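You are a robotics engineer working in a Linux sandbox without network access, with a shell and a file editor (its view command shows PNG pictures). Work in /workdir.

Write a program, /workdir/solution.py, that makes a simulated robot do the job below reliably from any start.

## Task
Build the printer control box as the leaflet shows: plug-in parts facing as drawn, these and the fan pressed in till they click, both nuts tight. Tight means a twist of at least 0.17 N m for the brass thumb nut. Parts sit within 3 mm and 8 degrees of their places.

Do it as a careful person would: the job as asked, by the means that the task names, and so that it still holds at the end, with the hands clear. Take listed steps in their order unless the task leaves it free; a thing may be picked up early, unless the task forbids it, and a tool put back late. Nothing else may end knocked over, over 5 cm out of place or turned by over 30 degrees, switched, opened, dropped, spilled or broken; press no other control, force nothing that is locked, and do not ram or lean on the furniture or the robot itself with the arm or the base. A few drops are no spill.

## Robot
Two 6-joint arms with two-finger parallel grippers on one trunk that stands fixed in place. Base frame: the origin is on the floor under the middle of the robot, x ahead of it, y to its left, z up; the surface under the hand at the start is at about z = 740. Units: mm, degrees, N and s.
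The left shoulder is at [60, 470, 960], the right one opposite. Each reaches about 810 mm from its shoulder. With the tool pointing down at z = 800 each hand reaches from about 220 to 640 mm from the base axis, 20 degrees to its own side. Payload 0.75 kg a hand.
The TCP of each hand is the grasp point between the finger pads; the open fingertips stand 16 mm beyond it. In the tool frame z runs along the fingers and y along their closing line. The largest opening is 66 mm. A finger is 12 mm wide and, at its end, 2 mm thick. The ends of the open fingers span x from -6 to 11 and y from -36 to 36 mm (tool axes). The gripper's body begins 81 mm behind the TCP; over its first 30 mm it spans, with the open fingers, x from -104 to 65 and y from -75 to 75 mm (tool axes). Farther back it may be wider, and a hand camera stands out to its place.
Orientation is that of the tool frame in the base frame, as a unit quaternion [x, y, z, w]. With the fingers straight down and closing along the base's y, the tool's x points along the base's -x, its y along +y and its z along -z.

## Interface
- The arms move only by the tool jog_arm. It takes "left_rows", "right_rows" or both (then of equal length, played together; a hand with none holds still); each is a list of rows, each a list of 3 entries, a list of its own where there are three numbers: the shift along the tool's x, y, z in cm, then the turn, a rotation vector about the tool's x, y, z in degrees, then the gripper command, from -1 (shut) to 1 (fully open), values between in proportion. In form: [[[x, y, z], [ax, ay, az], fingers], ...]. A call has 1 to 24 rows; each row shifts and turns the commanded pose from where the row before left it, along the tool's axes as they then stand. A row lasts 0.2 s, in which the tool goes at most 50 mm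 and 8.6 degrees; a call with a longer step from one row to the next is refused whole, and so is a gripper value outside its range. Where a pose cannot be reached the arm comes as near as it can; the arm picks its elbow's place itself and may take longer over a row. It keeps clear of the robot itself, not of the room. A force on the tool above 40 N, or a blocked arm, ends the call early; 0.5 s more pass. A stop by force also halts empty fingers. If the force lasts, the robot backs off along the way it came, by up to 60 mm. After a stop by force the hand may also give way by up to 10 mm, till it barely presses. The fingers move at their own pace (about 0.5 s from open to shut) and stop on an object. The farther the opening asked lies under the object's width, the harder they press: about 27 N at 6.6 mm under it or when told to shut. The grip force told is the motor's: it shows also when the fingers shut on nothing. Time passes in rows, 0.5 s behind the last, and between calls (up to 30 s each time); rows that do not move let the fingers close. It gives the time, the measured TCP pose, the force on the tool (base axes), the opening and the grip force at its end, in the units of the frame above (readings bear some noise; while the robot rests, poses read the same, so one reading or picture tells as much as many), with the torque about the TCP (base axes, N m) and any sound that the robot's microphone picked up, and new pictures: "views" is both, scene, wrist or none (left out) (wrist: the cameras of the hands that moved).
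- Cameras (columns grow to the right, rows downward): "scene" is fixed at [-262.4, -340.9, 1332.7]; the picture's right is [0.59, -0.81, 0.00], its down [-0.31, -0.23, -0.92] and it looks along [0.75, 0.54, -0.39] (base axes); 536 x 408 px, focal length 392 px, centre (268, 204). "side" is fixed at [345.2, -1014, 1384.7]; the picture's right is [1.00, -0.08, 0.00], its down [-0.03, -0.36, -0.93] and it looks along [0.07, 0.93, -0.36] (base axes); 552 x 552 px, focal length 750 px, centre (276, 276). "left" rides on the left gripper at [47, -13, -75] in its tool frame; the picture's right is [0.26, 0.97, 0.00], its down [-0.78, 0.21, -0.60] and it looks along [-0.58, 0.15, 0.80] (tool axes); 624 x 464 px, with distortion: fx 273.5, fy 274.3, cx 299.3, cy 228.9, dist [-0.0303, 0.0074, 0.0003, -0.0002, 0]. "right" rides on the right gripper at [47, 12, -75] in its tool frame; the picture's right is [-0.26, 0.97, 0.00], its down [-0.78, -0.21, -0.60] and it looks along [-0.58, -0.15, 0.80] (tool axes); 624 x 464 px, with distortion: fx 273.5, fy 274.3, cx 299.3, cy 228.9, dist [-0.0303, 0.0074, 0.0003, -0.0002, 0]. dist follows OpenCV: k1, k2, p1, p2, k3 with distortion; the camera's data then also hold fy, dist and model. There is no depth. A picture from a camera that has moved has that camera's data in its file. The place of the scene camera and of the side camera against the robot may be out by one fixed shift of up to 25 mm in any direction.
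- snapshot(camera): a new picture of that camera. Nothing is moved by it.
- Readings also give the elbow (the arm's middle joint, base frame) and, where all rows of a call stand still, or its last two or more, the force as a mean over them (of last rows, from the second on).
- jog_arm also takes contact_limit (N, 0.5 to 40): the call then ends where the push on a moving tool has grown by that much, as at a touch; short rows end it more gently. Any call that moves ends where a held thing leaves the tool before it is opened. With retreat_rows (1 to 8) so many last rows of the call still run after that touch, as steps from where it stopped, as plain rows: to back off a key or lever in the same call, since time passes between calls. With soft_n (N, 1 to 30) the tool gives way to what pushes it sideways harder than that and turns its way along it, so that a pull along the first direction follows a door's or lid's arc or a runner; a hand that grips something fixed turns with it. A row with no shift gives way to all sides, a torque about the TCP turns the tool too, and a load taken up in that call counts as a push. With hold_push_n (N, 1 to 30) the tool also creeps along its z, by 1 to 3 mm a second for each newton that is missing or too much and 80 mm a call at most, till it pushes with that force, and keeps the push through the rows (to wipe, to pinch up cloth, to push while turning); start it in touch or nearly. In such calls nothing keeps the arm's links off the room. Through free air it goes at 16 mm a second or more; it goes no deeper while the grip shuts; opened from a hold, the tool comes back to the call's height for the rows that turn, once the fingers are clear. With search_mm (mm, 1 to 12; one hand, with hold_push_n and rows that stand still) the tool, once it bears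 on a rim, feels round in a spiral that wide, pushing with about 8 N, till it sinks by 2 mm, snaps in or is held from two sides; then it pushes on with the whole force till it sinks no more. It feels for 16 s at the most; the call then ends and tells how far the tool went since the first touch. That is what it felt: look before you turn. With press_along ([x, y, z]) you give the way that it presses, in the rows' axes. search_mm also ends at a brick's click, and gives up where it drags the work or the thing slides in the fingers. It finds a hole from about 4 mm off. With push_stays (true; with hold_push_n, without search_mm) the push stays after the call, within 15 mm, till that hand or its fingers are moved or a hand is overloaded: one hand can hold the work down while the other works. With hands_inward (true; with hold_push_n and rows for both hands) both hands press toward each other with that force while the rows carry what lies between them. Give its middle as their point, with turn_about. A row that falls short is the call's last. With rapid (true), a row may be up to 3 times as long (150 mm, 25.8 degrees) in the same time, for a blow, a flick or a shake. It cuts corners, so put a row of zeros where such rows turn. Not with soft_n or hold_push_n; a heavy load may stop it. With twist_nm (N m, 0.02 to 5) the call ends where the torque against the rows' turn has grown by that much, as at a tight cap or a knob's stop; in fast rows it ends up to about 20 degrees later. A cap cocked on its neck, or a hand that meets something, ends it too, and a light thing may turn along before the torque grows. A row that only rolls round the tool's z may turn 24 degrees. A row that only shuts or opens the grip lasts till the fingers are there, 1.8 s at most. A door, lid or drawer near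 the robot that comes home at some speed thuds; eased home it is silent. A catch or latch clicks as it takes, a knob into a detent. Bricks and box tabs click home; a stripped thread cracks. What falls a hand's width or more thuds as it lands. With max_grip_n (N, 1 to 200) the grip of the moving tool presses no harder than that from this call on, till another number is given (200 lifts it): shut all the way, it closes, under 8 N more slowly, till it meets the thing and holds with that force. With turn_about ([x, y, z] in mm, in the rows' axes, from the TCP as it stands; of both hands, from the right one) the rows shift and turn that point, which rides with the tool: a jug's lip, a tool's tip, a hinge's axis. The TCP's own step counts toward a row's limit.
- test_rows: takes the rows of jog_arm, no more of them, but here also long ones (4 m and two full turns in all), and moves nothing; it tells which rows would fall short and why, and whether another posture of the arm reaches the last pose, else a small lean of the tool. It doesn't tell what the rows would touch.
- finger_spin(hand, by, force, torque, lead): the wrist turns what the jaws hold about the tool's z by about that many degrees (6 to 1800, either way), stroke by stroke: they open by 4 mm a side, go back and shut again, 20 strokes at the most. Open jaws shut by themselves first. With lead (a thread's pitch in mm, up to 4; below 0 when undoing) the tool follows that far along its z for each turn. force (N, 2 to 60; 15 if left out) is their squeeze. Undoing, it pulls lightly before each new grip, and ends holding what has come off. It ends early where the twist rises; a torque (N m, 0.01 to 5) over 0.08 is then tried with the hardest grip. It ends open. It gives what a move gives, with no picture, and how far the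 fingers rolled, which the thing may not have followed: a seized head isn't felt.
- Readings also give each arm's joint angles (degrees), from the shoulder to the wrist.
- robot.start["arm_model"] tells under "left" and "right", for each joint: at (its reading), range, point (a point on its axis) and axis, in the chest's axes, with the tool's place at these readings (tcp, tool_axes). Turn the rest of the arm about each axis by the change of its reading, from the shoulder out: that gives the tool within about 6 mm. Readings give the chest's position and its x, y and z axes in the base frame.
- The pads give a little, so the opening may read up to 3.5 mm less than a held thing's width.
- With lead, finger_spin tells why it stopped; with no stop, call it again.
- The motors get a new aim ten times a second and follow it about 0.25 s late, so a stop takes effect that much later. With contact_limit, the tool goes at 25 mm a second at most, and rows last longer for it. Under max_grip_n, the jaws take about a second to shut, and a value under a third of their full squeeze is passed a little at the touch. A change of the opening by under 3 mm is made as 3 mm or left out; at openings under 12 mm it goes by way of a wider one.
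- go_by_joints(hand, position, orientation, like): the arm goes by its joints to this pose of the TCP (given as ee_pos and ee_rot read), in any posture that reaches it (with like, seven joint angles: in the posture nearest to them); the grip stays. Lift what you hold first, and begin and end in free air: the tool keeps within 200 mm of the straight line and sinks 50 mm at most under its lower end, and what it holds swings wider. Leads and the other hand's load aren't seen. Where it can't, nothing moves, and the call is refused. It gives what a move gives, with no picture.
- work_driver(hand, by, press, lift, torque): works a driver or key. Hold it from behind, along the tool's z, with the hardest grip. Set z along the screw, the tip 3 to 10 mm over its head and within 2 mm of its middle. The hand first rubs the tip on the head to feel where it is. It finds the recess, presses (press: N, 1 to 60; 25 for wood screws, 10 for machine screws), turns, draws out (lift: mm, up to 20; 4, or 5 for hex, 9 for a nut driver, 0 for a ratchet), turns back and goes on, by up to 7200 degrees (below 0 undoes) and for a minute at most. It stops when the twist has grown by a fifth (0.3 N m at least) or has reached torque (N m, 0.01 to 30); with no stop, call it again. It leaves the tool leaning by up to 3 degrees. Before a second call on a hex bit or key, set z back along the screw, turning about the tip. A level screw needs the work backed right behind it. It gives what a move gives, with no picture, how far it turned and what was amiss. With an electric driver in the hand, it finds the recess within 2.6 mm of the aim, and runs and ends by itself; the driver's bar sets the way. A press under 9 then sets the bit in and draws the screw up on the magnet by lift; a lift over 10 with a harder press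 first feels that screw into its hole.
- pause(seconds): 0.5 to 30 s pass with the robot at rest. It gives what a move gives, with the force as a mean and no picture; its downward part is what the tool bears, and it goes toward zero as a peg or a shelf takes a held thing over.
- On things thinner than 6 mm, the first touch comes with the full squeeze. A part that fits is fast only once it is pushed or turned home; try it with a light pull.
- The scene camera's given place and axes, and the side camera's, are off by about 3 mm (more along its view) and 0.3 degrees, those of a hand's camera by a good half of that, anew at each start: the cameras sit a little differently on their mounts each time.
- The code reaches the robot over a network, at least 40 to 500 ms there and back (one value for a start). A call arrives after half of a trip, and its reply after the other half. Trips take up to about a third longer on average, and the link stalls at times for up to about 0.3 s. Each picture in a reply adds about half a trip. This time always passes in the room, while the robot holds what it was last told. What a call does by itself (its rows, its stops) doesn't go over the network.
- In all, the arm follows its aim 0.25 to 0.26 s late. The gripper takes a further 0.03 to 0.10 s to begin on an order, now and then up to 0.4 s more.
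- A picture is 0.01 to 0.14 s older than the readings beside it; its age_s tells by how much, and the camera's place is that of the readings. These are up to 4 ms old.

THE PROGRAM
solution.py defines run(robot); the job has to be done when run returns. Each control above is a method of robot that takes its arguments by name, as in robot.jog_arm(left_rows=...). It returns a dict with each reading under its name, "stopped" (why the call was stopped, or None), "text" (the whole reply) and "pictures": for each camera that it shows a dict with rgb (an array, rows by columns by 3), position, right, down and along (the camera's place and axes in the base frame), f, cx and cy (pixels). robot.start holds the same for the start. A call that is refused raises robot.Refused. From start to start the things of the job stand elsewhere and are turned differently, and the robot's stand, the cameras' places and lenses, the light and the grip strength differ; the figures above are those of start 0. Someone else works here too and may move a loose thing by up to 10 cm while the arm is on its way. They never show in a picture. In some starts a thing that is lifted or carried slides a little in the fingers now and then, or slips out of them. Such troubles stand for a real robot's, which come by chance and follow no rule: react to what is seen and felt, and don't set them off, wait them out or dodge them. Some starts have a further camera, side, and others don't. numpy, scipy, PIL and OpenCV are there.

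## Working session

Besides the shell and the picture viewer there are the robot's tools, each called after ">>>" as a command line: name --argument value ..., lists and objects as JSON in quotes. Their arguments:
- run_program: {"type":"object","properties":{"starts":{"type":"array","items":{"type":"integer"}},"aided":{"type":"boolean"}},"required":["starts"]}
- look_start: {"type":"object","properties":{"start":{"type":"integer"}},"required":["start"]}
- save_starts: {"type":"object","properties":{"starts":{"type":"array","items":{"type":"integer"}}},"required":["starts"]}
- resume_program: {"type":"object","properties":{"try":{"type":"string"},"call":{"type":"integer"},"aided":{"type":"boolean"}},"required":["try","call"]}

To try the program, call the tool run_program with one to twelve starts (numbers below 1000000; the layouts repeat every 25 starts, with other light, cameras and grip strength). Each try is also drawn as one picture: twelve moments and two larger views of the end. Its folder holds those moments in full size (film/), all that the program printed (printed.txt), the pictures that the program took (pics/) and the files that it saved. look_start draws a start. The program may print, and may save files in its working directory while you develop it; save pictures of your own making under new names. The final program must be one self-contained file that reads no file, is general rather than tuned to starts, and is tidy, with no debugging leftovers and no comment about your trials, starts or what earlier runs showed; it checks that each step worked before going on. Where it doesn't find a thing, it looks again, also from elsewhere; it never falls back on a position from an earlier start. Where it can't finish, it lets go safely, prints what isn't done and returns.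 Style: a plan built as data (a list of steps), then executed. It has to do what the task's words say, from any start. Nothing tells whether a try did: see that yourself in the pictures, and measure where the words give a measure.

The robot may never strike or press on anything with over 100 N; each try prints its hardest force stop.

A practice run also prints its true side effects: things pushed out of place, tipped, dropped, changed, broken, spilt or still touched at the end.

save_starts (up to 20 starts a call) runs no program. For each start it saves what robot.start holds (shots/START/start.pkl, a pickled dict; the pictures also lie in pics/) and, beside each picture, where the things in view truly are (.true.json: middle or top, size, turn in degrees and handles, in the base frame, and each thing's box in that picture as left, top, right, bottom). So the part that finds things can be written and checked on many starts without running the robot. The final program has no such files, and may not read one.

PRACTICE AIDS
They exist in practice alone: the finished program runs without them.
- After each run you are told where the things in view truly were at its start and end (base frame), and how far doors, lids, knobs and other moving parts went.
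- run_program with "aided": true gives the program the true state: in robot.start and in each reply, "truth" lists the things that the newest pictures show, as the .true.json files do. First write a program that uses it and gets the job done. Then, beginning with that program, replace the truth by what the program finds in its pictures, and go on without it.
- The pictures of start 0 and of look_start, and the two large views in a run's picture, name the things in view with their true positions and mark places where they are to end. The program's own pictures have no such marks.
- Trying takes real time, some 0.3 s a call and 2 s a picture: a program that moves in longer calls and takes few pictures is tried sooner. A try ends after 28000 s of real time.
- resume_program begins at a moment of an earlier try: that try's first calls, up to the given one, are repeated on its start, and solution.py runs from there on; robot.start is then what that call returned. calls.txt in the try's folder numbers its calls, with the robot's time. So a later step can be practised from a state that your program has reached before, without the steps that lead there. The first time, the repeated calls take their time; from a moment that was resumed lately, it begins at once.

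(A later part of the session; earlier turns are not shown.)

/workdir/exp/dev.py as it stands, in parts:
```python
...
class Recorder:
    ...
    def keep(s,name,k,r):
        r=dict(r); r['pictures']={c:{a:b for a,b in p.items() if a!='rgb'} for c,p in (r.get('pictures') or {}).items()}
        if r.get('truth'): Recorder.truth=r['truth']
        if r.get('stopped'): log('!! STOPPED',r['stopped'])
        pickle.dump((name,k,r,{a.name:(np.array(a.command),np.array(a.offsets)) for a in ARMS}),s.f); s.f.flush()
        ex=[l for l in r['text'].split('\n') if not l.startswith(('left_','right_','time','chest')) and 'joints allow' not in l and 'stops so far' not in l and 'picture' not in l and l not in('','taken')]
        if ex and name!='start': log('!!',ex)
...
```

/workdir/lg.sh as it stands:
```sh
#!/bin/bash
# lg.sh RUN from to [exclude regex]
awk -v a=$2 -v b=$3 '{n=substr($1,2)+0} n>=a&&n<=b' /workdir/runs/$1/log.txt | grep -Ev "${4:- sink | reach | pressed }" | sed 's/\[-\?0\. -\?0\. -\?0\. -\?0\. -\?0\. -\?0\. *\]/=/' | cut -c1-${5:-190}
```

>>> run_program --starts '[38,39,40,69,37,46,41,42,43,45]'

```text
start 38: the program ran to its end; ended at 2697 s after 1811 calls; force stops 0; side effects: none; picture: runs/033_start38/film.png
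truly, at the start (base frame, mm): main board middle [634.0, 380.0, 767.0], turned 12.0 degrees; case hood middle [645.0, -229.0, 767.0], turned -121.0 degrees; motor driver middle [480.0, 425.0, 756.0], turned 33.0 degrees; motor driver middle [566.0, 264.0, 756.0], turned -32.0 degrees; motor driver middle [585.0, 472.0, 756.0], turned -148.0 degrees; motor driver middle [518.0, 365.0, 758.0], turned -90.0 degrees; red blade fuse middle [563.0, 224.0, 743.0], turned -57.0 degrees; blue blade fuse middle [468.0, 281.0, 746.0], turned -180.0 degrees; green terminal plug middle [592.0, -81.0, 754.0], turned -174.0 degrees; orange terminal plug middle [482.0, -43.0, 754.0], turned 171.0 degrees; radio module middle [517.0, 263.0, 762.0], turned -90.0 degrees; case fan middle [513.0, -143.0, 758.0], turned -92.0 degrees; brass thumb nut middle [511.0, -198.0, 755.0], turned -92.0 degrees; brass thumb nut middle [510.0, -244.0, 755.0], turned -92.0 degrees; module board middle [578.0, 365.0, 748.0], turned -90.0 degrees; hood board middle [579.0, -142.0, 747.0], turned -92.0 degrees
truly, at the end (base frame, mm): main board middle [601.0, 101.0, 763.0], turned -91.0 degrees; case hood middle [601.0, 101.0, 778.0], turned 89.0 degrees; green terminal plug middle [567.0, 94.0, 765.0], turned -93.0 degrees; case fan middle [601.0, 101.0, 799.0], turned 179.0 degrees; brass thumb nut middle [599.0, 19.0, 796.0], turned 32.0 degrees; brass thumb nut middle [602.0, 185.0, 796.0], turned 18.0 degrees; module board middle [577.0, 365.0, 748.0], turned -90.0 degrees
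Trying again to set a nut on the left stud, as the nut was not where it had been.
The control box is built.

start 39: the program ran to its end; ended at 2582 s after 1947 calls; force stops 0; side effects: none; picture: runs/033_start39/film.png
truly, at the start (base frame, mm): main board middle [496.0, 480.0, 765.0], turned -178.0 degrees; case hood middle [487.0, -137.0, 769.0], turned -110.0 degrees; motor driver middle [368.0, 514.0, 758.0], turned -90.0 degrees; motor driver middle [368.0, 481.0, 758.0], turned -90.0 degrees; motor driver middle [345.0, 409.0, 756.0], turned -83.0 degrees; motor driver middle [483.0, 293.0, 756.0], turned -77.0 degrees; red blade fuse middle [447.0, 286.0, 748.0], turned -101.0 degrees; blue blade fuse middle [308.0, 314.0, 743.0], turned -179.0 degrees; green terminal plug middle [396.0, 1.0, 754.0], turned 103.0 degrees; orange terminal plug middle [341.0, 30.0, 754.0], turned 74.0 degrees; radio module middle [367.0, 313.0, 762.0], turned -90.0 degrees; case fan middle [362.0, -98.0, 758.0], turned -90.0 degrees; brass thumb nut middle [362.0, -153.0, 755.0], turned -90.0 degrees; brass thumb nut middle [362.0, -199.0, 755.0], turned -90.0 degrees; hood board middle [428.0, -95.0, 747.0], turned -90.0 degrees; control case middle [458.0, 160.0, 769.0], turned -90.0 degrees
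truly, at the end (base frame, mm): main board middle [451.0, 155.0, 763.0], turned -89.0 degrees; case hood middle [451.0, 155.0, 778.0], turned -89.0 degrees; motor driver middle [483.0, 170.0, 765.0], turned -89.0 degrees; motor driver middle [483.0, 198.0, 765.0], turned -89.0 degrees; motor driver middle [484.0, 114.0, 765.0], turned -89.0 degrees; motor driver middle [483.0, 142.0, 765.0], turned -89.0 degrees; red blade fuse middle [418.0, 203.0, 764.0], turned -90.0 degrees; blue blade fuse middle [419.0, 179.0, 764.0], turned 90.0 degrees; green terminal plug middle [417.0, 147.0, 765.0], turned -90.0 degrees; orange terminal plug middle [418.0, 113.0, 765.0], turned -90.0 degrees; radio module middle [450.0, 200.0, 769.0], turned -89.0 degrees; case fan middle [451.0, 155.0, 799.0], turned 90.0 degrees; brass thumb nut middle [452.0, 73.0, 796.0], turned 170.0 degrees; brass thumb nut middle [450.0, 239.0, 796.0], turned 171.0 degrees; module board middle [429.0, 415.0, 748.0], turned -90.0 degrees; control case middle [451.0, 156.0, 769.0], turned -89.0 degrees
Trying again to lay the main board on its pins, as the left arm was stopped on its way.
Trying again to lay the main board on its pins, as the main board slipped out of the fingers.
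Trying again to plug the red fuse into socket 10A, as the red fuse was not where it had been.
Trying again to put the hood on, as the hood slipped out of the fingers.
Trying again to put the hood on, as the right hand met something on its way.
Trying again to set a nut on the left stud, as the nut slipped out of the fingers.
The control box is built.

start 40: the program ran to its end; ended at 2512 s after 1660 calls; force stops 0; side effects: none; picture: runs/033_start40/film.png
truly, at the start (base frame, mm): main board middle [527.0, 352.0, 767.0], turned -87.0 degrees; case hood middle [519.0, -157.0, 769.0], turned -97.0 degrees; motor driver middle [452.0, 400.0, 756.0], turned -173.0 degrees; motor driver middle [357.0, 270.0, 749.0], turned -174.0 degrees; motor driver middle [445.0, 244.0, 756.0], turned -62.0 degrees; motor driver middle [481.0, 459.0, 756.0], turned -65.0 degrees; red blade fuse middle [380.0, 423.0, 751.0], turned -145.0 degrees; blue blade fuse middle [542.0, 251.0, 751.0], turned 136.0 degrees; green terminal plug middle [387.0, -13.0, 749.0], turned 30.0 degrees; orange terminal plug middle [528.0, -42.0, 754.0], turned 22.0 degrees; radio module middle [416.0, 253.0, 762.0], turned -88.0 degrees; case fan middle [417.0, -149.0, 758.0], turned -97.0 degrees; brass thumb nut middle [420.0, -228.0, 755.0], turned 125.0 degrees; brass thumb nut middle [375.0, -242.0, 755.0], turned 83.0 degrees; hood board middle [483.0, -153.0, 747.0], turned -97.0 degrees; control case middle [508.0, 110.0, 769.0], turned -90.0 degrees
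truly, at the end (base frame, mm): main board middle [501.0, 104.0, 763.0], turned -92.0 degrees; case hood middle [501.0, 104.0, 778.0], turned -92.0 degrees; case fan middle [501.0, 104.0, 799.0], turned 178.0 degrees; brass thumb nut middle [504.0, 187.0, 796.0], turned 74.0 degrees; brass thumb nut middle [498.0, 21.0, 796.0], turned -29.0 degrees; module board middle [473.0, 357.0, 748.0], turned -88.0 degrees; hood board middle [484.0, -153.0, 747.0], turned -97.0 degrees
The control box is built.

start 69: the program ran to its end; ended at 1894 s after 1555 calls; force stops 0; side effects: none; picture: runs/033_start69/film.png
truly, at the start (base frame, mm): main board middle [533.0, 413.0, 767.0], turned -94.0 degrees; case hood middle [503.0, -128.0, 769.0], turned -89.0 degrees; motor driver middle [452.0, 412.0, 756.0], turned 101.0 degrees; motor driver middle [391.0, 444.0, 756.0], turned -91.0 degrees; motor driver middle [355.0, 388.0, 749.0], turned -179.0 degrees; motor driver middle [373.0, 260.0, 752.0], turned 140.0 degrees; red blade fuse middle [478.0, 243.0, 746.0], turned -97.0 degrees; blue blade fuse middle [368.0, 295.0, 743.0], turned 156.0 degrees; green terminal plug middle [411.0, -12.0, 754.0], turned -29.0 degrees; orange terminal plug middle [376.0, -33.0, 754.0], turned 166.0 degrees; radio module middle [422.0, 278.0, 762.0], turned -91.0 degrees; case fan middle [370.0, -107.0, 758.0], turned 9.0 degrees; brass thumb nut middle [402.0, -189.0, 755.0], turned -89.0 degrees; brass thumb nut middle [403.0, -235.0, 755.0], turned -89.0 degrees; hood board middle [467.0, -129.0, 747.0], turned -89.0 degrees; control case middle [508.0, 110.0, 769.0], turned -90.0 degrees
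truly, at the end (base frame, mm): main board middle [502.0, 105.0, 763.0], turned -93.0 degrees; case hood middle [502.0, 106.0, 778.0], turned -92.0 degrees; motor driver middle [535.0, 118.0, 765.0], turned -92.0 degrees; motor driver middle [533.0, 90.0, 765.0], turned -93.0 degrees; motor driver middle [532.0, 62.0, 765.0], turned -92.0 degrees; motor driver middle [536.0, 146.0, 765.0], turned -92.0 degrees; red blade fuse middle [472.0, 155.0, 764.0], turned 87.0 degrees; blue blade fuse middle [471.0, 131.0, 764.0], turned 88.0 degrees; green terminal plug middle [468.0, 99.0, 765.0], turned -93.0 degrees; orange terminal plug middle [466.0, 65.0, 765.0], turned -93.0 degrees; radio module middle [503.0, 150.0, 768.0], turned -93.0 degrees; case fan middle [502.0, 106.0, 799.0], turned 88.0 degrees; brass thumb nut middle [505.0, 189.0, 796.0], turned 137.0 degrees; brass thumb nut middle [498.0, 23.0, 796.0], turned -58.0 degrees; module board middle [485.0, 378.0, 748.0], turned -91.0 degrees; hood board middle [466.0, -130.0, 747.0], turned -89.0 degrees
The control box is built.

start 37: the program ran to its end; ended at 2596 s after 1888 calls; force stops 0; side effects: none; picture: runs/033_start37/film.png
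truly, at the start (base frame, mm): main board middle [518.0, 415.0, 767.0], turned -90.0 degrees; case hood middle [528.0, -184.0, 768.0], turned -102.0 degrees; motor driver middle [481.0, 512.0, 756.0], turned -1.0 degrees; motor driver middle [552.0, 278.0, 748.0], turned 11.0 degrees; motor driver middle [542.0, 518.0, 756.0], turned -92.0 degrees; motor driver middle [367.0, 496.0, 748.0], turned -16.0 degrees; red blade fuse middle [437.0, 432.0, 751.0], turned -111.0 degrees; blue blade fuse middle [368.0, 350.0, 746.0], turned 118.0 degrees; green terminal plug middle [386.0, -6.0, 750.0], turned -40.0 degrees; orange terminal plug middle [413.0, 25.0, 754.0], turned 154.0 degrees; radio module middle [417.0, 313.0, 762.0], turned -90.0 degrees; case fan middle [417.0, -86.0, 758.0], turned -99.0 degrees; brass thumb nut middle [408.0, -140.0, 755.0], turned -99.0 degrees; brass thumb nut middle [376.0, -175.0, 755.0], turned -108.0 degrees; module board middle [478.0, 415.0, 748.0], turned -90.0 degrees; hood board middle [482.0, -93.0, 747.0], turned -99.0 degrees
truly, at the end (base frame, mm): main board middle [502.0, 152.0, 763.0], turned -90.0 degrees; case hood middle [502.0, 153.0, 778.0], turned -90.0 degrees; motor driver middle [534.0, 138.0, 765.0], turned -90.0 degrees; motor driver middle [534.0, 194.0, 765.0], turned -91.0 degrees; motor driver middle [534.0, 110.0, 765.0], turned -90.0 degrees; motor driver middle [534.0, 166.0, 765.0], turned -90.0 degrees; red blade fuse middle [470.0, 201.0, 764.0], turned 89.0 degrees; blue blade fuse middle [470.0, 177.0, 764.0], turned 89.0 degrees; green terminal plug middle [468.0, 145.0, 765.0], turned -91.0 degrees; orange terminal plug middle [468.0, 111.0, 765.0], turned -91.0 degrees; radio module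 middle [501.0, 197.0, 769.0], turned -91.0 degrees; case fan middle [502.0, 153.0, 799.0], turned 180.0 degrees; brass thumb nut middle [502.0, 236.0, 796.0], turned 109.0 degrees; brass thumb nut middle [502.0, 70.0, 796.0], turned 141.0 degrees; module board middle [476.0, 416.0, 748.0], turned -90.0 degrees; control case middle [502.0, 153.0, 769.0], turned -90.0 degrees
Trying again to plug the red fuse into socket 10A, as the red fuse was not where it had been.
Trying again to plug the blue fuse into socket 15A, as the blue fuse was not gripped.
The control box is built.

start 46: the program ran to its end; ended at 2590 s after 1889 calls; force stops 0; side effects: none; picture: runs/033_start46/film.png
truly, at the start (base frame, mm): main board middle [592.0, 457.0, 763.0], turned 125.0 degrees; case hood middle [595.0, -67.0, 768.0], turned 175.0 degrees; motor driver middle [541.0, 232.0, 752.0], turned -106.0 degrees; motor driver middle [450.0, 314.0, 756.0], turned -72.0 degrees; motor driver middle [431.0, 455.0, 756.0], turned -167.0 degrees; motor driver middle [413.0, 276.0, 750.0], turned -128.0 degrees; red blade fuse middle [595.0, 274.0, 751.0], turned 98.0 degrees; blue blade fuse middle [487.0, 378.0, 751.0], turned 42.0 degrees; green terminal plug middle [510.0, -188.0, 754.0], turned -47.0 degrees; orange terminal plug middle [520.0, -228.0, 754.0], turned -64.0 degrees; radio module middle [467.0, 263.0, 762.0], turned -90.0 degrees; case fan middle [580.0, -187.0, 758.0], turned 74.0 degrees; brass thumb nut middle [419.0, -186.0, 749.0], turned 144.0 degrees; brass thumb nut middle [414.0, -42.0, 752.0], turned -85.0 degrees; module board middle [528.0, 365.0, 748.0], turned -90.0 degrees; hood board middle [528.0, -145.0, 747.0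], turned -90.0 degrees
truly, at the end (base frame, mm): main board middle [552.0, 103.0, 763.0], turned -93.0 degrees; case hood middle [553.0, 103.0, 778.0], turned -92.0 degrees; green terminal plug middle [518.0, 97.0, 765.0], turned -92.0 degrees; case fan middle [553.0, 103.0, 799.0], turned -2.0 degrees; brass thumb nut middle [556.0, 186.0, 796.0], turned 47.0 degrees; brass thumb nut middle [549.0, 20.0, 796.0], turned -178.0 degrees; module board middle [531.0, 364.0, 748.0], turned -89.0 degrees; hood board middle [528.0, -145.0, 747.0], turned -90.0 degrees
The control box is built.

start 41: the program ran to its end; ended at 3115 s after 2100 calls; force stops 0; side effects: none; picture: runs/033_start41/film.png
truly, at the start (base frame, mm): main board middle [568.0, 408.0, 763.0], turned -130.0 degrees; case hood middle [576.0, -231.0, 769.0], turned -97.0 degrees; motor driver middle [548.0, 249.0, 756.0], turned 81.0 degrees; motor driver middle [432.0, 318.0, 756.0], turned 170.0 degrees; motor driver middle [496.0, 166.0, 750.0], turned -88.0 degrees; motor driver middle [420.0, 203.0, 756.0], turned 48.0 degrees; red blade fuse middle [506.0, 292.0, 751.0], turned 49.0 degrees; blue blade fuse middle [484.0, 235.0, 751.0], turned 114.0 degrees; green terminal plug middle [538.0, -84.0, 746.0], turned -107.0 degrees; orange terminal plug middle [486.0, -274.0, 754.0], turned 161.0 degrees; radio module middle [458.0, 211.0, 762.0], turned -86.0 degrees; case fan middle [475.0, -220.0, 758.0], turned -97.0 degrees; brass thumb nut middle [445.0, -123.0, 750.0], turned 8.0 degrees; brass thumb nut middle [419.0, -290.0, 752.0], turned -93.0 degrees; module board middle [511.0, 317.0, 748.0], turned -86.0 degrees; hood board middle [541.0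, -226.0, 747.0], turned -97.0 degrees
truly, at the end (base frame, mm): main board middle [551.0, 53.0, 763.0], turned -90.0 degrees; case hood middle [552.0, 53.0, 778.0], turned -90.0 degrees; motor driver middle [583.0, 39.0, 765.0], turned -90.0 degrees; motor driver middle [583.0, 11.0, 765.0], turned -91.0 degrees; motor driver middle [583.0, 67.0, 765.0], turned -90.0 degrees; red blade fuse middle [519.0, 101.0, 764.0], turned 90.0 degrees; blue blade fuse middle [519.0, 77.0, 765.0], turned 89.0 degrees; green terminal plug middle [517.0, 45.0, 765.0], turned -90.0 degrees; orange terminal plug middle [517.0, 11.0, 765.0], turned -90.0 degrees; case fan middle [552.0, 53.0, 800.0], turned -90.0 degrees; brass thumb nut middle [552.0, -30.0, 796.0], turned -116.0 degrees; brass thumb nut middle [551.0, 136.0, 796.0], turned 140.0 degrees; module board middle [513.0, 317.0, 748.0], turned -86.0 degrees; hood board middle [541.0, -226.0, 747.0], turned -97.0 degrees
Trying again to lay the main board on its pins, as the left arm was stopped on its way.
Trying again to lay the main board on its pins, as the main board slipped out of the fingers.
Trying again to plug the driver into socket X, as the driver did not click.
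Trying again to set a nut on the left stud, as the nut was not where it had been.
Trying again to set a nut on the left stud, as the nut slipped out of the fingers.
The control box is built.

start 42: the program ran to its end; ended at 2223 s after 1691 calls; force stops 0; side effects: none; picture: runs/033_start42/film.png
truly, at the start (base frame, mm): main board middle [482.0, 445.0, 767.0], turned -99.0 degrees; case hood middle [475.0, -101.0, 769.0], turned -93.0 degrees; motor driver middle [372.0, 483.0, 756.0], turned -149.0 degrees; motor driver middle [411.0, 356.0, 756.0], turned 71.0 degrees; motor driver middle [363.0, 441.0, 756.0], turned 93.0 degrees; motor driver middle [416.0, 282.0, 748.0], turned -141.0 degrees; red blade fuse middle [331.0, 333.0, 746.0], turned -99.0 degrees; blue blade fuse middle [471.0, 333.0, 751.0], turned -41.0 degrees; green terminal plug middle [346.0, 4.0, 754.0], turned -156.0 degrees; orange terminal plug middle [390.0, 17.0, 754.0], turned -20.0 degrees; radio module middle [366.0, 360.0, 762.0], turned -99.0 degrees; case fan middle [373.0, -99.0, 758.0], turned -93.0 degrees; brass thumb nut middle [371.0, -154.0, 755.0], turned -93.0 degrees; brass thumb nut middle [369.0, -200.0, 755.0], turned -93.0 degrees; hood board middle [439.0, -99.0, 747.0], turned -93.0 degrees; control case middle [458.0, 160.0, 769.0], turned -90.0 degrees
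truly, at the end (base frame, mm): main board middle [453.0, 155.0, 763.0], turned -91.0 degrees; case hood middle [453.0, 155.0, 778.0], turned -91.0 degrees; case fan middle [453.0, 155.0, 799.0], turned 90.0 degrees; brass thumb nut middle [454.0, 238.0, 796.0], turned -23.0 degrees; brass thumb nut middle [452.0, 72.0, 796.0], turned 173.0 degrees; module board middle [448.0, 456.0, 748.0], turned -100.0 degrees; control case middle [453.0, 155.0, 769.0], turned -91.0 degrees; hood board middle [439.0, -99.0, 747.0], turned -93.0 degrees
Trying again to plug the red fuse into socket 10A, as the red fuse was not gripped.
Trying again to press the fan into the hood, as the fan was not where it had been.
The control box is built.

start 43: the program ran to its end; ended at 2694 s after 1684 calls; force stops 0; side effects: none; picture: runs/033_start43/film.png
truly, at the start (base frame, mm): main board middle [580.0, 296.0, 767.0], turned -19.0 degrees; case hood middle [586.0, -162.0, 769.0], turned 121.0 degrees; motor driver middle [423.0, 427.0, 751.0], turned 92.0 degrees; motor driver middle [544.0, 394.0, 756.0], turned -151.0 degrees; motor driver middle [427.0, 194.0, 756.0], turned 123.0 degrees; motor driver middle [545.0, 196.0, 756.0], turned 152.0 degrees; red blade fuse middle [435.0, 287.0, 751.0], turned 17.0 degrees; blue blade fuse middle [513.0, 186.0, 751.0], turned -32.0 degrees; green terminal plug middle [462.0, -100.0, 758.0], turned -90.0 degrees; orange terminal plug middle [406.0, -85.0, 746.0], turned 160.0 degrees; radio module middle [463.0, 198.0, 762.0], turned -92.0 degrees; case fan middle [417.0, -199.0, 755.0], turned 4.0 degrees; brass thumb nut middle [441.0, -274.0, 755.0], turned -53.0 degrees; brass thumb nut middle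 [419.0, -140.0, 749.0], turned -129.0 degrees; module board middle [527.0, 298.0, 748.0], turned -92.0 degrees; hood board middle [528.0, -195.0, 747.0], turned -90.0 degrees
truly, at the end (base frame, mm): main board middle [549.0, 52.0, 763.0], turned -89.0 degrees; case hood middle [549.0, 52.0, 778.0], turned 90.0 degrees; motor driver middle [581.0, 39.0, 765.0], turned -89.0 degrees; motor driver middle [582.0, 11.0, 765.0], turned -90.0 degrees; motor driver middle [580.0, 95.0, 765.0], turned -89.0 degrees; motor driver middle [581.0, 67.0, 765.0], turned -88.0 degrees; red blade fuse middle [516.0, 100.0, 764.0], turned 91.0 degrees; blue blade fuse middle [516.0, 76.0, 764.0], turned 91.0 degrees; green terminal plug middle [515.0, 44.0, 765.0], turned -89.0 degrees; orange terminal plug middle [516.0, 10.0, 766.0], turned -89.0 degrees; radio module middle [547.0, 97.0, 768.0], turned -89.0 degrees; case fan middle [549.0, 52.0, 799.0], turned -89.0 degrees; brass thumb nut middle [548.0, 136.0, 796.0], turned 170.0 degrees; brass thumb nut middle [550.0, -30.0, 796.0], turned 123.0 degrees; module board middle [527.0, 298.0, 748.0], turned -92.0 degrees; hood board middle [528.0, -195.0, 747.0], turned -90.0 degrees
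Trying again to slide the box back to its place, as the left hand met something on its way.
The control box is built.

start 45: the program ran to its end; ended at 2912 s after 1963 calls; force stops 0; side effects: none; picture: runs/033_start45/film.png
truly, at the start (base frame, mm): main board middle [593.0, 256.0, 766.0], turned -60.0 degrees; case hood middle [582.0, -201.0, 769.0], turned -102.0 degrees; motor driver middle [495.0, 412.0, 756.0], turned -21.0 degrees; motor driver middle [586.0, 393.0, 756.0], turned 100.0 degrees; motor driver middle [406.0, 316.0, 750.0], turned 154.0 degrees; motor driver middle [536.0, 378.0, 756.0], turned 35.0 degrees; red blade fuse middle [419.0, 234.0, 747.0], turned 176.0 degrees; blue blade fuse middle [394.0, 392.0, 743.0], turned 161.0 degrees; green terminal plug middle [472.0, -115.0, 754.0], turned 41.0 degrees; orange terminal plug middle [415.0, -256.0, 750.0], turned 177.0 degrees; radio module middle [467.0, 213.0, 762.0], turned -90.0 degrees; case fan middle [457.0, -214.0, 758.0], turned -53.0 degrees; brass thumb nut middle [426.0, -64.0, 747.0], turned 65.0 degrees; brass thumb nut middle [461.0, -282.0, 755.0], turned -102.0 degrees; module board middle [528.0, 315.0, 748.0], turned -90.0 degrees; hood board middle [547.0, -194.0, 747.0], turned -102.0 degrees
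truly, at the end (base frame, mm): main board middle [551.0, 53.0, 763.0], turned -89.0 degrees; case hood middle [551.0, 53.0, 778.0], turned -89.0 degrees; motor driver middle [583.0, 40.0, 765.0], turned -89.0 degrees; motor driver middle [583.0, 68.0, 765.0], turned -89.0 degrees; motor driver middle [582.0, 96.0, 765.0], turned -90.0 degrees; motor driver middle [584.0, 12.0, 765.0], turned -90.0 degrees; red blade fuse middle [518.0, 101.0, 764.0], turned 90.0 degrees; blue blade fuse middle [519.0, 77.0, 764.0], turned 91.0 degrees; green terminal plug middle [517.0, 45.0, 765.0], turned -89.0 degrees; orange terminal plug middle [518.0, 11.0, 765.0], turned -89.0 degrees; radio module middle [550.0, 98.0, 768.0], turned -90.0 degrees; case fan middle [551.0, 53.0, 799.0], turned -90.0 degrees; brass thumb nut middle [550.0, 136.0, 796.0], turned -38.0 degrees; brass thumb nut middle [552.0, -30.0, 796.0], turned 139.0 degrees; module board middle [529.0, 316.0, 748.0], turned -90.0 degrees; hood board middle [546.0, -194.0, 747.0], turned -102.0 degrees
Trying again to plug the red fuse into socket 10A, as the red fuse was not where it had been.
The control box is built.
```

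```bash
cd /workdir; python3 sm.py '033_*' | cut -c1-220 | head -120
```

```text
## 033_start37
#370 s4 driver w2 w1 e-4.5 r-0.5 r-0.7 e0.2 r-0.5 r-0.3 e-4.2 r-0.6 r-0.3 e0.4 snap
#735 s8 red w1 w2 w1 #827TRB:red fuse was not where it had been; w2 w1 e0.1 r5.1 snap
#917 s9 blue w1 #946TRB:blue fuse was not gripped; w1 w2 w1 e-1.3 r4.6 snap
#1313 s12 hood w1 SLID e13.7
#1369 s13 nut w2 w1 SLID e4.3
#1581 s15 nut w2 w1 SLID e4.4 [#1888 49min]
## 033_start38
#1225 s13 nut w2 #1243TRB:nut was not where it had been; w2 w1 e5.0 [#1811 50min]
## 033_start39
#211 s2 main w1 #232STOP:the held thing left the tool; the comma thud#232 #232TRB:left arm was stopped on its way; #240TRB:main board slipped out of fingers; w1 e7.3
#297 s3 driver w1 e-1.3 r0.1 r0.0 e0.0 r0.1 r-0.0 e-1.1 r0.0 r0.1 e-1.0 r-0.4 r-0.2 e-1.0 r0.2 r0.1 e-0.3 r0.0 r-0.1 e4.0 snap
#739 s8 red w1 w2 w1 #825TRB:red fuse was not where it had been; w3 w2 w2 w1 e1.0 snap
#1184 s11 orange w2 SLID w1 SLID e3.4 snap
#1268 s12 hood w1 #1299TRB:hood slipped out of fingers; w1 #1335TRB:right hand met something on its way; w1 e2.0 e14.0
#1432 s13 nut w2 w1 #1489STOP:the held thing left the tool; the comma #1502TRB:nut slipped out of fingers; w2 w1 SLID e4.1 [#1947 48min]
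## 033_start40
#1374 s15 nut w1 SLID e3.3 [#1660 49min]
## 033_start41
#253 s2 main w1 #279STOP:the held thing left the tool; the comma #279TRB:left arm was stopped on its way; #287TRB:main board slipped out of fingers; w1 e7.0
#340 s3 driver w3 w2 w1 e-2.0 r-0.3 r-0.4 e1.2 r-0.3 r-0.4 e5.7 phf #527TRB:driver did not click; w1 r-0.3 r-0.4 e4.7 snap
#578 s4 driver w2 SLID w1 e4.5 snap
#1451 s13 nut w2 #1568TRB:nut was not where it had been; w2 w1 #1629STOP:the held thing left the tool; the comma #1642TRB:nut slipped out of fingers; w1 e4.5 [#2100 56min]
## 033_start42
#676 s8 red w3 #707TRB:red fuse was not gripped; w1 w2 w1 e1.8 snap
#1565 s17 fan w2 #1583TRB:fan was not where it had been; w2 w1 e6.4 snap [#1691 42min]
## 033_start43
#1645 s18 box w1 #1651TRB:left hand met something on its way; w1 [#1684 51min]
## 033_start45
#419 s2 main w1 SLID e6.5
#862 s8 red w1 w2 w1 #970TRB:red fuse was not where it had been; w2 w1 e0.4 r4.2 snap [#1963 55min]
## 033_start46 [#1889 50min]
## 033_start69 [#1555 37min]
```

```bash
cd /workdir; for r in runs/033_*; do echo -n "$r clicks: "; grep -c "heard: snap" $r/log.txt | tr '\n' ' '; grep -E "twisted" $r/log.txt | awk '{printf "%s/%s ",$3,$4}'; grep -E "thud|crack" $r/log.txt | cut -c1-60 | tr '\n' ' '; echo; done; ./lg.sh 033_start43 1640 1660 xxx 200; ./lg.sh 033_start39 1268 1340 xxx 160; ./lg.sh 033_start39 205 245 xxx 160
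```

```text
runs/033_start37 clicks: 10 0.30/1 0.30/1 0.26/2 0.30/1 0.30/1 0.26/2 
runs/033_start38 clicks: 10 0.30/1 0.30/2 0.30/1 0.30/2 
runs/033_start39 clicks: 10 0.30/1 0.30/2 0.30/1 0.30/2 #232 !! ['head pan, tilt: [16.1, 59.7]', 'heard: thud', 'sto 
runs/033_start40 clicks: 10 0.30/0 0.30/0 0.26/1 0.26/1 0.22/2 0.30/0 0.30/0 0.26/0 0.26/1 0.22/2 
runs/033_start41 clicks: 10 0.30/1 0.30/1 0.26/2 0.30/0 0.30/0 0.26/1 0.26/2 
runs/033_start42 clicks: 10 0.30/1 0.30/2 0.30/1 0.30/2 
runs/033_start43 clicks: 10 0.30/0 0.30/0 0.26/1 0.26/2 0.30/0 0.30/1 0.26/2 
runs/033_start45 clicks: 10 0.30/1 0.30/2 0.30/1 0.30/2 
runs/033_start46 clicks: 10 0.30/0 0.30/0 0.26/0 0.26/1 0.22/2 0.30/0 0.30/0 0.26/0 0.26/0 0.22/1 0.22/2 
runs/033_start69 clicks: 10 0.30/1 0.30/2 0.30/1 0.30/1 0.26/2 
#1645 pressed home True -1.90 None
#1645 == STEP 18 slide the box back to its place
#1645 way hood 0 2.22 [('left', 46, 24, 24, [563, 52, 756], 0)] 2
#1649 see hood 0.70 0.76 [-1.3 3.1 -2.1 0.3 0.1 -0.2] 35.65
#1651 TROUBLE the left hand met something on its way
#1659 way hood 0 2.22 [('left', 46, 24, 24, [563, 52, 756], 0)] 2
#1268 released True None
#1268 == STEP 12 put the hood on
#1268 way hood 0 3.66 [('right', 46, 35, 34, [349, 162, 756], 0)] 2
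#1269 !! ['head pan, tilt: [16.1, 59.7]']
#1270 !! ['head pan, tilt: [16.1, 59.7]']
#1271 !! ['head pan, tilt: [16.1, 59.7]']
#1272 box main board 0.78 0.94 [-0.2 -1.1 0.7 0.1 0.5 0.2]
#1273 !! ['head pan, tilt: [16.1, 59.7]']
#1274 !! ['head pan, tilt: [16.1, 59.7]']
#1275 !! ['head pan, tilt: [16.1, 59.7]']
#1276 see hood 0.92 0.90 [-0.4 1.7 0.1 0. 0.1 -0.4] 33.03
#1277 !! ['head pan, tilt: [16.1, 59.7]']
#1278 !! ['head pan, tilt: [16.1, 59.7]']
#1279 !! ['head pan, tilt: [16.1, 59.7]']
#1279 reach 1 [-0.5 0. -0.5] [0.1 0.5] [1. 0.6]
#1280 !! ['head pan, tilt: [16.1, 59.7]']
#1281 !! ['head pan, tilt: [16.1, 59.7]']
#1282 !! ['head pan, tilt: [16.1, 59.7]']
#1283 !! ['head pan, tilt: [16.1, 59.7]']
#1283 reach 1 [0.2 0.2 -0.1] [0.2 -0.4] [0.8 0.6]
#1284 !! ['head pan, tilt: [16.1, 59.7]']
#1285 see hood 0.89 0.88 [0.2 0.1 0.2 -0.1 -0.1 0.1] 0.07
#1286 !! ['head pan, tilt: [16.1, 59.7]']
#1287 !! ['head pan, tilt: [16.1, 59.7]']
#1287 reach 1 [0.1 -0.3 -0.5] [0.3 -0.4] [0.9 0.6]
#1288 !! ['head pan, tilt: [16.1, 59.7]']
#1288 grip 46.60 45.80
#1289 !! ['head pan, tilt: [16.1, 59.7]']
#1290 !! ['head pan, tilt: [16.1, 59.7]']
#1291 !! ['head pan, tilt: [16.1, 59.7]']
#1292 !! ['head pan, tilt: [16.1, 59.7]']
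#1293 in hand NEW 0.04 0.12 0.69 [-1.2 1.2 -0.3 -1. -0.9 -1. ] 0.00
#1294 !! ['head pan, tilt: [16.1, 59.7]']
#1295 !! ['head pan, tilt: [16.1, 59.7]']
#1297 !! ['head pan, tilt: [16.1, 59.7]']
#1298 !! ['head pan, tilt: [16.1, 59.7]']
#1299 TROUBLE the hood slipped out of the fingers
#1300 !! ['head pan, tilt: [16.1, 59.7]']
#1301 !! ['head pan, tilt: [16.1, 59.7]']
#1302 !! ['head pan, tilt: [16.1, 59.7]']
#1303 way hood 0 6.62 [('right', 46, 34, 34, [347, 163, 756], 0)] 2
#1304 !! ['head pan, tilt: [16.1, 59.7]']
#1305 !! ['head pan, tilt: [16.1, 59.7]']
#1306 !! ['head pan, tilt: [16.1, 59.7]']
#1307 box main board 0.78 0.94 [1. -1.4 0.5 0.1 0.5 0.4]
#1308 !! ['head pan, tilt: [16.1, 59.7]']
#1309 !! ['head pan, tilt: [16.1, 59.7]']
#1310 !! ['head pan, tilt: [16.1, 59.7]']
#1311 see hood 0.92 0.91 [0.7 -0. 1.5 0.2 -0.1 -0. ] -8.17
#1312 !! ['head pan, tilt: [16.1, 59.7]']
#1313 !! ['head pan, tilt: [16.1, 59.7]']
#1313 reach 1 [0. 0.3 0.8] [-0.1 -0.1] [0.6 0.8]
#1314 !! ['head pan, tilt: [16.1, 59.7]']
#1315 see hood 0.89 0.89 [0.1 -0.1 -0.2 -0.2 -0.1 0.1] 0.02
#1316 !! ['head pan, tilt: [16.1, 59.7]']
#1317 !! ['head pan, tilt: [16.1, 59.7]']
#1317 reach 1 [-0.2 -0.3 -0.6] [0. -0.1] [0.7 0.8]
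#1318 !! ['head pan, tilt: [16.1, 59.7]']
#1318 grip 46.60 45.80
#1319 !! ['head pan, tilt: [16.1, 59.7]']
#1320 !! ['head pan, tilt: [16.1, 59.7]']
#1321 !! ['head pan, tilt: [16.1, 59.7]']
#1322 !! ['head pan, tilt: [16.1, 59.7]']
#1323 in hand NEW 0.44 0.84 0.88 [1.8 -0.2 1.1 0.3 -0. 0.2] 45.80
#1324 !! ['head pan, tilt: [16.1, 59.7]']
#1325 !! ['head pan, tilt: [16.1, 59.7]']
#1326 in hand  0.78 0.81 0.85 [-0.1 0. 0.1 0. -0.1 -0.1] 45.80
#1327 !! ['head pan, tilt: [16.1, 59.7]']
#1328 !! ['head pan, tilt: [16.1, 59.7]']
#1329 !! ['head pan, tilt: [16.1, 59.7]']
#1329 reach 1 [0.9 1. 1.2] [-0. -0.9] [0.6 -0.3]
#1330 !! ['head pan, tilt: [16.1, 59.7]']
#1331 in hand  0.83 0.84 0.89 = 45.80
#1332 !! ['head pan, tilt: [16.1, 59.7]']
#1333 !! ['head pan, tilt: [16.1, 59.7]']
#1334 !! ['head pan, tilt: [16.1, 59.7]']
#1335 !! ['head pan, tilt: [16.1, 59.7]']
#1335 TROUBLE the right hand met something on its way
#1336 !! ['head pan, tilt: [16.1, 59.7]']
#1337 in hand  0.82 0.83 0.88 = 45.80
#1338 !! ['head pan, tilt: [16.1, 59.7]']
#1339 !! ['head pan, tilt: [16.1, 59.7]']
#1340 in hand  0.85 0.86 0.86 [0.1 0. 0. -0.1 0.1 -0. ] 45.80
#205 !! ['head pan, tilt: [16.1, 59.7]']
#206 !! ['head pan, tilt: [16.1, 59.7]']
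#207 !! ['head pan, tilt: [16.1, 59.7]']
#208 !! ['head pan, tilt: [16.1, 59.7]']
#209 !! ['head pan, tilt: [16.1, 59.7]']
#210 !! ['head pan, tilt: [16.1, 59.7]']
#211 == STEP 2 lay the main board on its pins
#211 way main board 0 0.00 [('left', 14, 0, 0, [348, 164, 753], 0)] 2
#212 !! ['head pan, tilt: [16.1, 59.7]']
#213 !! ['head pan, tilt: [16.1, 59.7]']
#214 box case 0.83 0.98 [0.6 -2.2 0.7 -0.5 0.1 -0. ]
#215 !! ['head pan, tilt: [16.1, 59.7]']
#216 !! ['head pan, tilt: [16.1, 59.7]']
#217 !! ['head pan, tilt: [16.1, 59.7]']
#218 see main board 0.64 0.87 [-0.9 1.2 -1.9 -6.9 0.4 -0.4] 10.32
#219 !! ['head pan, tilt: [16.1, 59.7]']
#220 !! ['head pan, tilt: [16.1, 59.7]']
#221 !! ['head pan, tilt: [16.1, 59.7]']
#221 reach 1 [0.1 0.1 1.4] [0.3 -0.8] [0.3 0.3]
#222 !! ['head pan, tilt: [16.1, 59.7]']
#223 see main board 0.64 0.86 [0. 0.3 0.2 -0.1 -0.1 0. ] 10.12
#224 !! ['head pan, tilt: [16.1, 59.7]']
#225 !! ['head pan, tilt: [16.1, 59.7]']
#225 reach 1 [-0.2 -0. 0.2] [0.2 -0.7] [0.2 0.5]
#226 !! ['head pan, tilt: [16.1, 59.7]']
#226 grip 14 12.90
#227 !! ['head pan, tilt: [16.1, 59.7]']
#228 !! ['head pan, tilt: [16.1, 59.7]']
#229 !! ['head pan, tilt: [16.1, 59.7]']
#230 !! ['head pan, tilt: [16.1, 59.7]']
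#231 in hand NEW 0.49 0.60 0.86 [-0.5 -0. 0.2 0.1 -0.1 0.1] 12.90
#232 !! STOPPED stopped in row 6 (left hand): the held thing left the tool; the commanded pose is now the measured one
#232 !! ['head pan, tilt: [16.1, 59.7]', 'heard: thud', 'stopped in row 6 (left hand): the held thing left the tool; the commanded pose is now the measured one'
#232 TROUBLE the left arm was stopped on its way
#233 !! ['head pan, tilt: [16.1, 59.7]']
#234 in hand  0.08 0.10 0.18 [1.2 -0. 0.4 0.3 0.5 -0.2] 0.00
#235 !! ['head pan, tilt: [16.1, 59.7]']
#236 !! ['head pan, tilt: [16.1, 59.7]']
#238 !! ['head pan, tilt: [16.1, 59.7]']
#239 !! ['head pan, tilt: [16.1, 59.7]']
#240 TROUBLE the main board slipped out of the fingers
#241 !! ['head pan, tilt: [16.1, 59.7]']
#242 !! ['head pan, tilt: [16.1, 59.7]']
#243 !! ['head pan, tilt: [16.1, 59.7]']
#244 way main board 6 0.32 [('left', 26, 6, 0, [347, 164, 753], 0)] 2
#245 !! ['head pan, tilt: [16.1, 59.7]']
```

View /workdir/runs/033_start39/film.png

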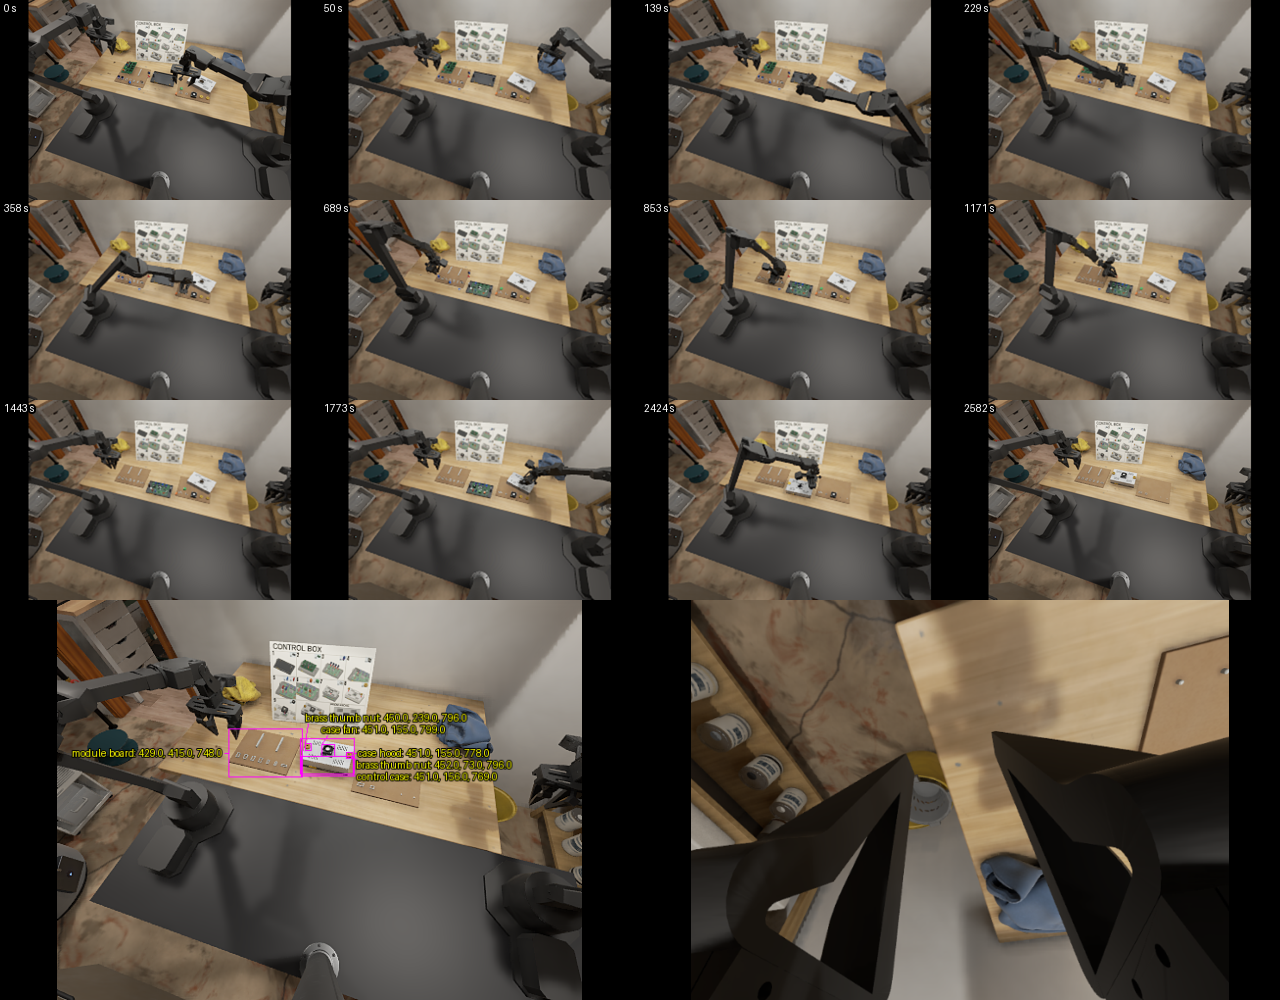

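```bash
cd /workdir; sed -i "s/and 'picture' not in l and/and 'picture' not in l and 'head pan' not in l and/" exp/dev.py; X='head pan|reach [0-9]|box '; ./lg.sh 033_start37 735 950 "$X" 170; echo; ./lg.sh 033_start45 900 985 "$X" 170; echo;  ./lg.sh 033_start39 780 840 "$X" 170; echo; ./lg.sh 033_start42 676 720 "$X" 170
```

```text
#735 released True None
#735 == STEP 8 plug the red fuse into socket 10A
#735 way red fuse 90 14.07 [('left', 20, 25, 23, [499, 411, 750], 90)] 123
#740 see red fuse 0.83 0.92 [-2. 0.4 -1.9 0.2 -0. 0.8] 1.90
#744 see red fuse 0.63 0.85 [0.3 0.2 -0.5 0.2 -0. -0.1] 1.42
#749 grip 20.06 17.80
#754 in hand NEW 0.25 0.63 0.82 [0.6 -0.3 -0. 1.2 1. -2.9] 17.80
#757 in hand  0.65 0.86 0.97  17.80
#760 sink 2.00 [1.6 0.9 2.8] -3.50
#761 sink 0.80 [0.7 -0.3 0.5] 3.30
#762 sink -0.40 [0.7 -0.4 0.3] 6.40
#763 sink -1.60 [0.7 -0.4 0. ] 8.00
#764 sink -2.80 [0.6 -0.2 -0.7] 9.00
#765 sink -4.00 [0.7 -0.1 -0.7] 11.10
#772 see red fuse 0.85 0.98 [1.1 0.2 -3.7 -0.5 -2.5 0.3] 4.01
#772 way red fuse 90 5.82 [('left', 19, 34, 55, [496, 416, 748], 0), ('left', 19, 0, 0, [328, 205, 753], 0)] 7
#776 see red fuse 0.93 0.97 [-0.9 -1.2 -1.8 -0.3 0.2 -0.1] 1.89
#781 see red fuse 0.85 0.97 [-0. 0.3 -0.8 -0.1 0.1 0.6] 1.79
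#787 grip 19 17.80
#792 in hand NEW 0.59 0.83 0.96 [-0.2 0.2 0.7 -0.2 -3.8 0.3] 17.80
#795 in hand  0.56 0.82 0.79  17.80
#798 sink 2.00 [0.4 0.3 2. ] 3.70
#799 sink 0.80 [0.2 -0.8 -0.1] 2.70
#800 sink -0.40 [0.6 -0.8 -0.2] 3.50
#801 sink -1.60 [0.1 -0.4 -1.3] 3.70
#802 sink -2.80 [0.5 -0.3 -1.3] 4.10
#803 sink -4.00 [0.6 -0.2 -1.2] 9.10
#810 see red fuse 0.40 0.54 [-1.5 -2.6 -1.5 -4.4 1.4 -0. ] 1.71
#810 way red fuse 0 0.00 [('left', 19, 0, 0, [328, 205, 753], 0)] 2
#814 see red fuse 0.17 0.16 [1.1 3.1 0.5 -0.5 0.3 0.7] -0.45
#827 search red fuse [508. 432. 755.] [('red fuse', 0.84, 0.93, 693)]
#827 halo 0.00 2.32
#827 TROUBLE the red fuse was not where it had been
#831 way red fuse 88 6.11 [('left', 19, 33, 55, [496, 416, 748], 0), ('left', 19, 0, 0, [326, 206, 753], 0)] 19
#835 see red fuse 0.89 0.98 [-0.7 -0.9 -2.2 -0.7 1. 0.3] 2.14
#840 see red fuse 0.88 0.98 [-0.5 0.1 -0.5 -0.3 -0. 0.3] 1.59
#842 grip 19 17.80
#847 in hand NEW 0.62 0.84 0.98 [-1. 0.4 0.3 -0.5 -2.8 0.6] 17.80
#850 in hand  0.57 0.79 0.80  17.80
#853 sink 2.00 [-0.3 0.6 1.5] 3.80
#854 sink 0.80 [0.8 0.5 -0.1] 3.50
#855 sink -0.40 [0.3 0.2 -0.5] 3.20
#856 sink -1.60 [-0. 0.2 -1.1] 6.30
#857 sink -2.80 [0.4 0.3 -1. ] 6.50
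#864 see red fuse 0.88 0.91 [0.1 1.5 -1.2 4. 2.3 -0.2] 1.27
#864 way red fuse 0 0.00 [('left', 19, 0, 0, [326, 206, 753], 0)] 2
#868 see red fuse 0.79 0.92 [1.3 -2. -0.2 4.1 1.7 0.9] 0.30
#874 see red fuse 0.74 0.85 [0.1 -0.2 0. 0.7 0.1 -0.3] 0.19
#878 grip 19 18.00
#883 in hand NEW 0.71 0.72 0.84 [-0.3 -0. -0.1 -0.1 -1.1 -0.1] 18.00
#886 in hand  0.75 0.82 0.87  18.00
#890 in hand  0.65 0.68 0.87  18.00
#891 feeler [0. 0.]
#892 sink 6.00 [0.1 -0.2 7. ] 6.60
#893 sink 4.50 [0.3 -0.2 6.5] 10.10
#894 sink 3.00 [0. 0.1 6.4] 12.40
#895 sink 1.50 [0.5 0.2 5.9] 15.90
#897 entered red fuse 0.13 true None
#901 rose 5.14 0.60
#902 sink 6.00 [0.1 0. 5.9] 3.30
#903 sink 4.50 [0.1 0. 5.5] 8.50
#904 sink 3.00 [0.2 -0.1 5.5] 9.90
#905 sink 1.50 [0.4 -0.1 5.5] 15.80
#906 pressed 6 [0.2 -0.3 5.3] [-2.1, 1.7, 15.2] False
#907 pressed 9 [0.2 -0.2 5.2] [-1.1, 1.5, 17.8] False
#908 pressed 12 [0.2 -0.1 4.9] [-4.7, 3.4, 19.5] False
#909 pressed 15 [0. 0.2 4.2] [-0.1, -1.1, 22.9] False
#910 !! ['heard: snap']
#910 pressed 18 [-0.1 0.3 1.6] [-1.0, 1.1, 19.9] True
#917 released True None
#917 == STEP 9 plug the blue fuse into socket 15A
#917 way blue fuse 113 13.28 [('left', 19, 0, 23, [347, 395, 742], 90)] 70
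#922 see blue fuse 0.43 0.85 [-1.5 -3.4 -0.1 4.9 1.8 -1.2] -0.57
#926 see blue fuse 0.38 0.81 [0.3 -0.5 -0. 0.8 0.5 0.5] -0.43
#929 grip 19.47 0.00
#946 search blue fuse [380. 340. 753.] [('driver', 0.42, 0.59, 153), ('blue fuse', 0.76, 0.74, 416)]
#946 halo 0.00 -2.26
#946 TROUBLE the blue fuse was not gripped
#950 way blue fuse 85 14.22 [('left', 22, 0, 4, [343, 399, 742], 90)] 140

#902 see red fuse 0.87 0.95 [-0.2 -0.1 -0.8 -0.1 0.1 0.4] 1.33
#907 grip 19 17.80
#912 in hand NEW 0.71 0.94 0.95 [-0.7 0.5 0.7 -0.7 -4.6 0.7] 17.80
#916 in hand  0.55 0.78 0.83  17.80
#918 sink 2.00 [-1.2 0.5 1.4] 3.60
#919 sink 0.80 [-0.1 -0.2 0.9] 2.50
#920 sink -0.40 [0.1 -0.2 -0.5] 3.60
#921 sink -1.60 [0.1 -0.4 -0.8] 6.20
#922 sink -2.80 [0.3 -0.4 -0.9] 8.70
#929 see red fuse 0.47 0.56 [-1.2 -2.5 -1.6 -1.5 3.1 0.7] 1.69
#929 way red fuse 0 0.00 [('left', 19, 0, 0, [366, 110, 753], 0)] 2
#933 see red fuse 0.19 0.16 [1.9 2.5 0.3 -0.1 0.6 -0.6] -0.31
#946 search red fuse [408. 288. 753.] [('red fuse', 0.78, 0.87, 572)]
#946 halo 0.00 -11.37
#952 search nut [488. 180. 753.] [('nut', 0.1, 0.02, -181)]
#952 halo 0.02 -6.24
#958 search nut [404. 124. 760.6] [('nut', 0.23, 0.15, -58)]
#958 halo 0.00 2.99
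#958 search nut [404. 88. 760.6] [('nut', 0.21, 0.11, -128)]
#958 halo 0.00 3.00
#964 search nut [748. 540. 753.] [('nut', 0.19, 0.91, 546)]
#964 halo 0.70 -39.03
#964 search nut [464. 176. 753.] [('nut', 0.09, 0.02, -189)]
#964 halo 0.01 -4.67
#967 search nut [476. 92. 753.] [('nut', 0.04, 0.01, -200)]
#967 halo 0.01 -6.39
#970 search nut [500. 96. 753.] [('nut', 0.0, 0.02, -126)]
#970 halo 0.02 -33.13
#970 TROUBLE the red fuse was not where it had been
#974 way red fuse 90 5.55 [('left', 19, 35, 55, [388, 200, 740], 0), ('left', 19, 0, 0, [367, 110, 753], 0)] 20
#978 see red fuse 0.89 0.94 [-0.4 -0.4 -1.1 0.9 -0.5 0.4] 0.91
#983 see red fuse 0.86 0.94 [0.1 0.3 -0.1 0.1 -0. -0.8] 0.51

#781 see red fuse 0.89 0.95 [-0.6 -0.2 -0.1 0.8 -0.7 -0.6] 0.14
#785 see red fuse 0.89 0.95 [-0.1 0.1 -0.1 0.1 0. -0.2] 0.20
#787 grip 19 17.80
#792 in hand NEW 0.73 0.87 0.96 [-1.1 0.1 0.7 0.1 -3.9 -0.2] 17.80
#795 in hand  0.64 0.89 0.88  17.80
#797 sink 2.00 [0.3 -0.6 1.9] -5.50
#798 sink 0.80 [0.2 0.7 0.6] 1.80
#799 sink -0.40 [0.3 0.7 -0.5] 2.60
#800 sink -1.60 [0.7 -0.2 -0.7] 5.20
#801 sink -2.80 [0.8 -0.3 -0.7] 7.20
#808 see red fuse 0.44 0.56 [0.5 0.5 -2.6 4.8 -2.2 -0.3] 2.73
#808 way red fuse 0 0.00 [('left', 19, 0, 0, [317, 210, 753], 0)] 2
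#812 see red fuse 0.16 0.15 [1.1 -2.6 -0.1 0.6 -0.3 -0. ] 0.17
#825 search red fuse [440. 208. 753.] [('red fuse', 0.79, 0.62, 315)]
#825 halo 0.00 -21.24
#825 TROUBLE the red fuse was not where it had been
#829 way red fuse 91 7.46 [('left', 19, 1, 0, [448, 202, 742], 90), ('left', 19, 39, 50, [448, 212, 740], 0), ('left', 19, 0, 0, [315, 211, 753], 0)] 190
#833 see red fuse 0.86 0.93 [-0.9 -1.7 -0.7 -1.9 1.8 0.7] 0.38
#837 see red fuse 0.77 0.91 [-0.2 -0. 0.5 0.3 0.3 0.4] -0.30
#839 grip 19 17.80

#676 released True None
#676 == STEP 8 plug the red fuse into socket 10A
#676 way red fuse 85 9.03 [('left', 19, 23, 0, [323, 299, 742], 90), ('left', 19, 44, 45, [328, 308, 740], 0), ('left', 19, 0, 0, [316, 204, 753], 0)] 308
#681 see red fuse 0.38 0.87 [-1.3 -1.4 -2.1 -0.7 1.2 -5.8] 1.97
#685 see red fuse 0.54 0.84 [-0.2 0.8 -1. -0.4 -0.6 -1.8] 1.99
#690 grip 19 0.00
#707 search red fuse [348. 336. 753.] [('red fuse', 0.73, 0.63, 302)]
#707 halo 0.00 3.84
#707 TROUBLE the red fuse was not gripped
#712 way red fuse 84 16.56 [('left', 20, 0, 5, [403, 339, 750], 90)] 544
#716 see red fuse 0.77 0.94 [-0.3 -0.1 -0.5 -1. -1. -0.2] 0.45
```

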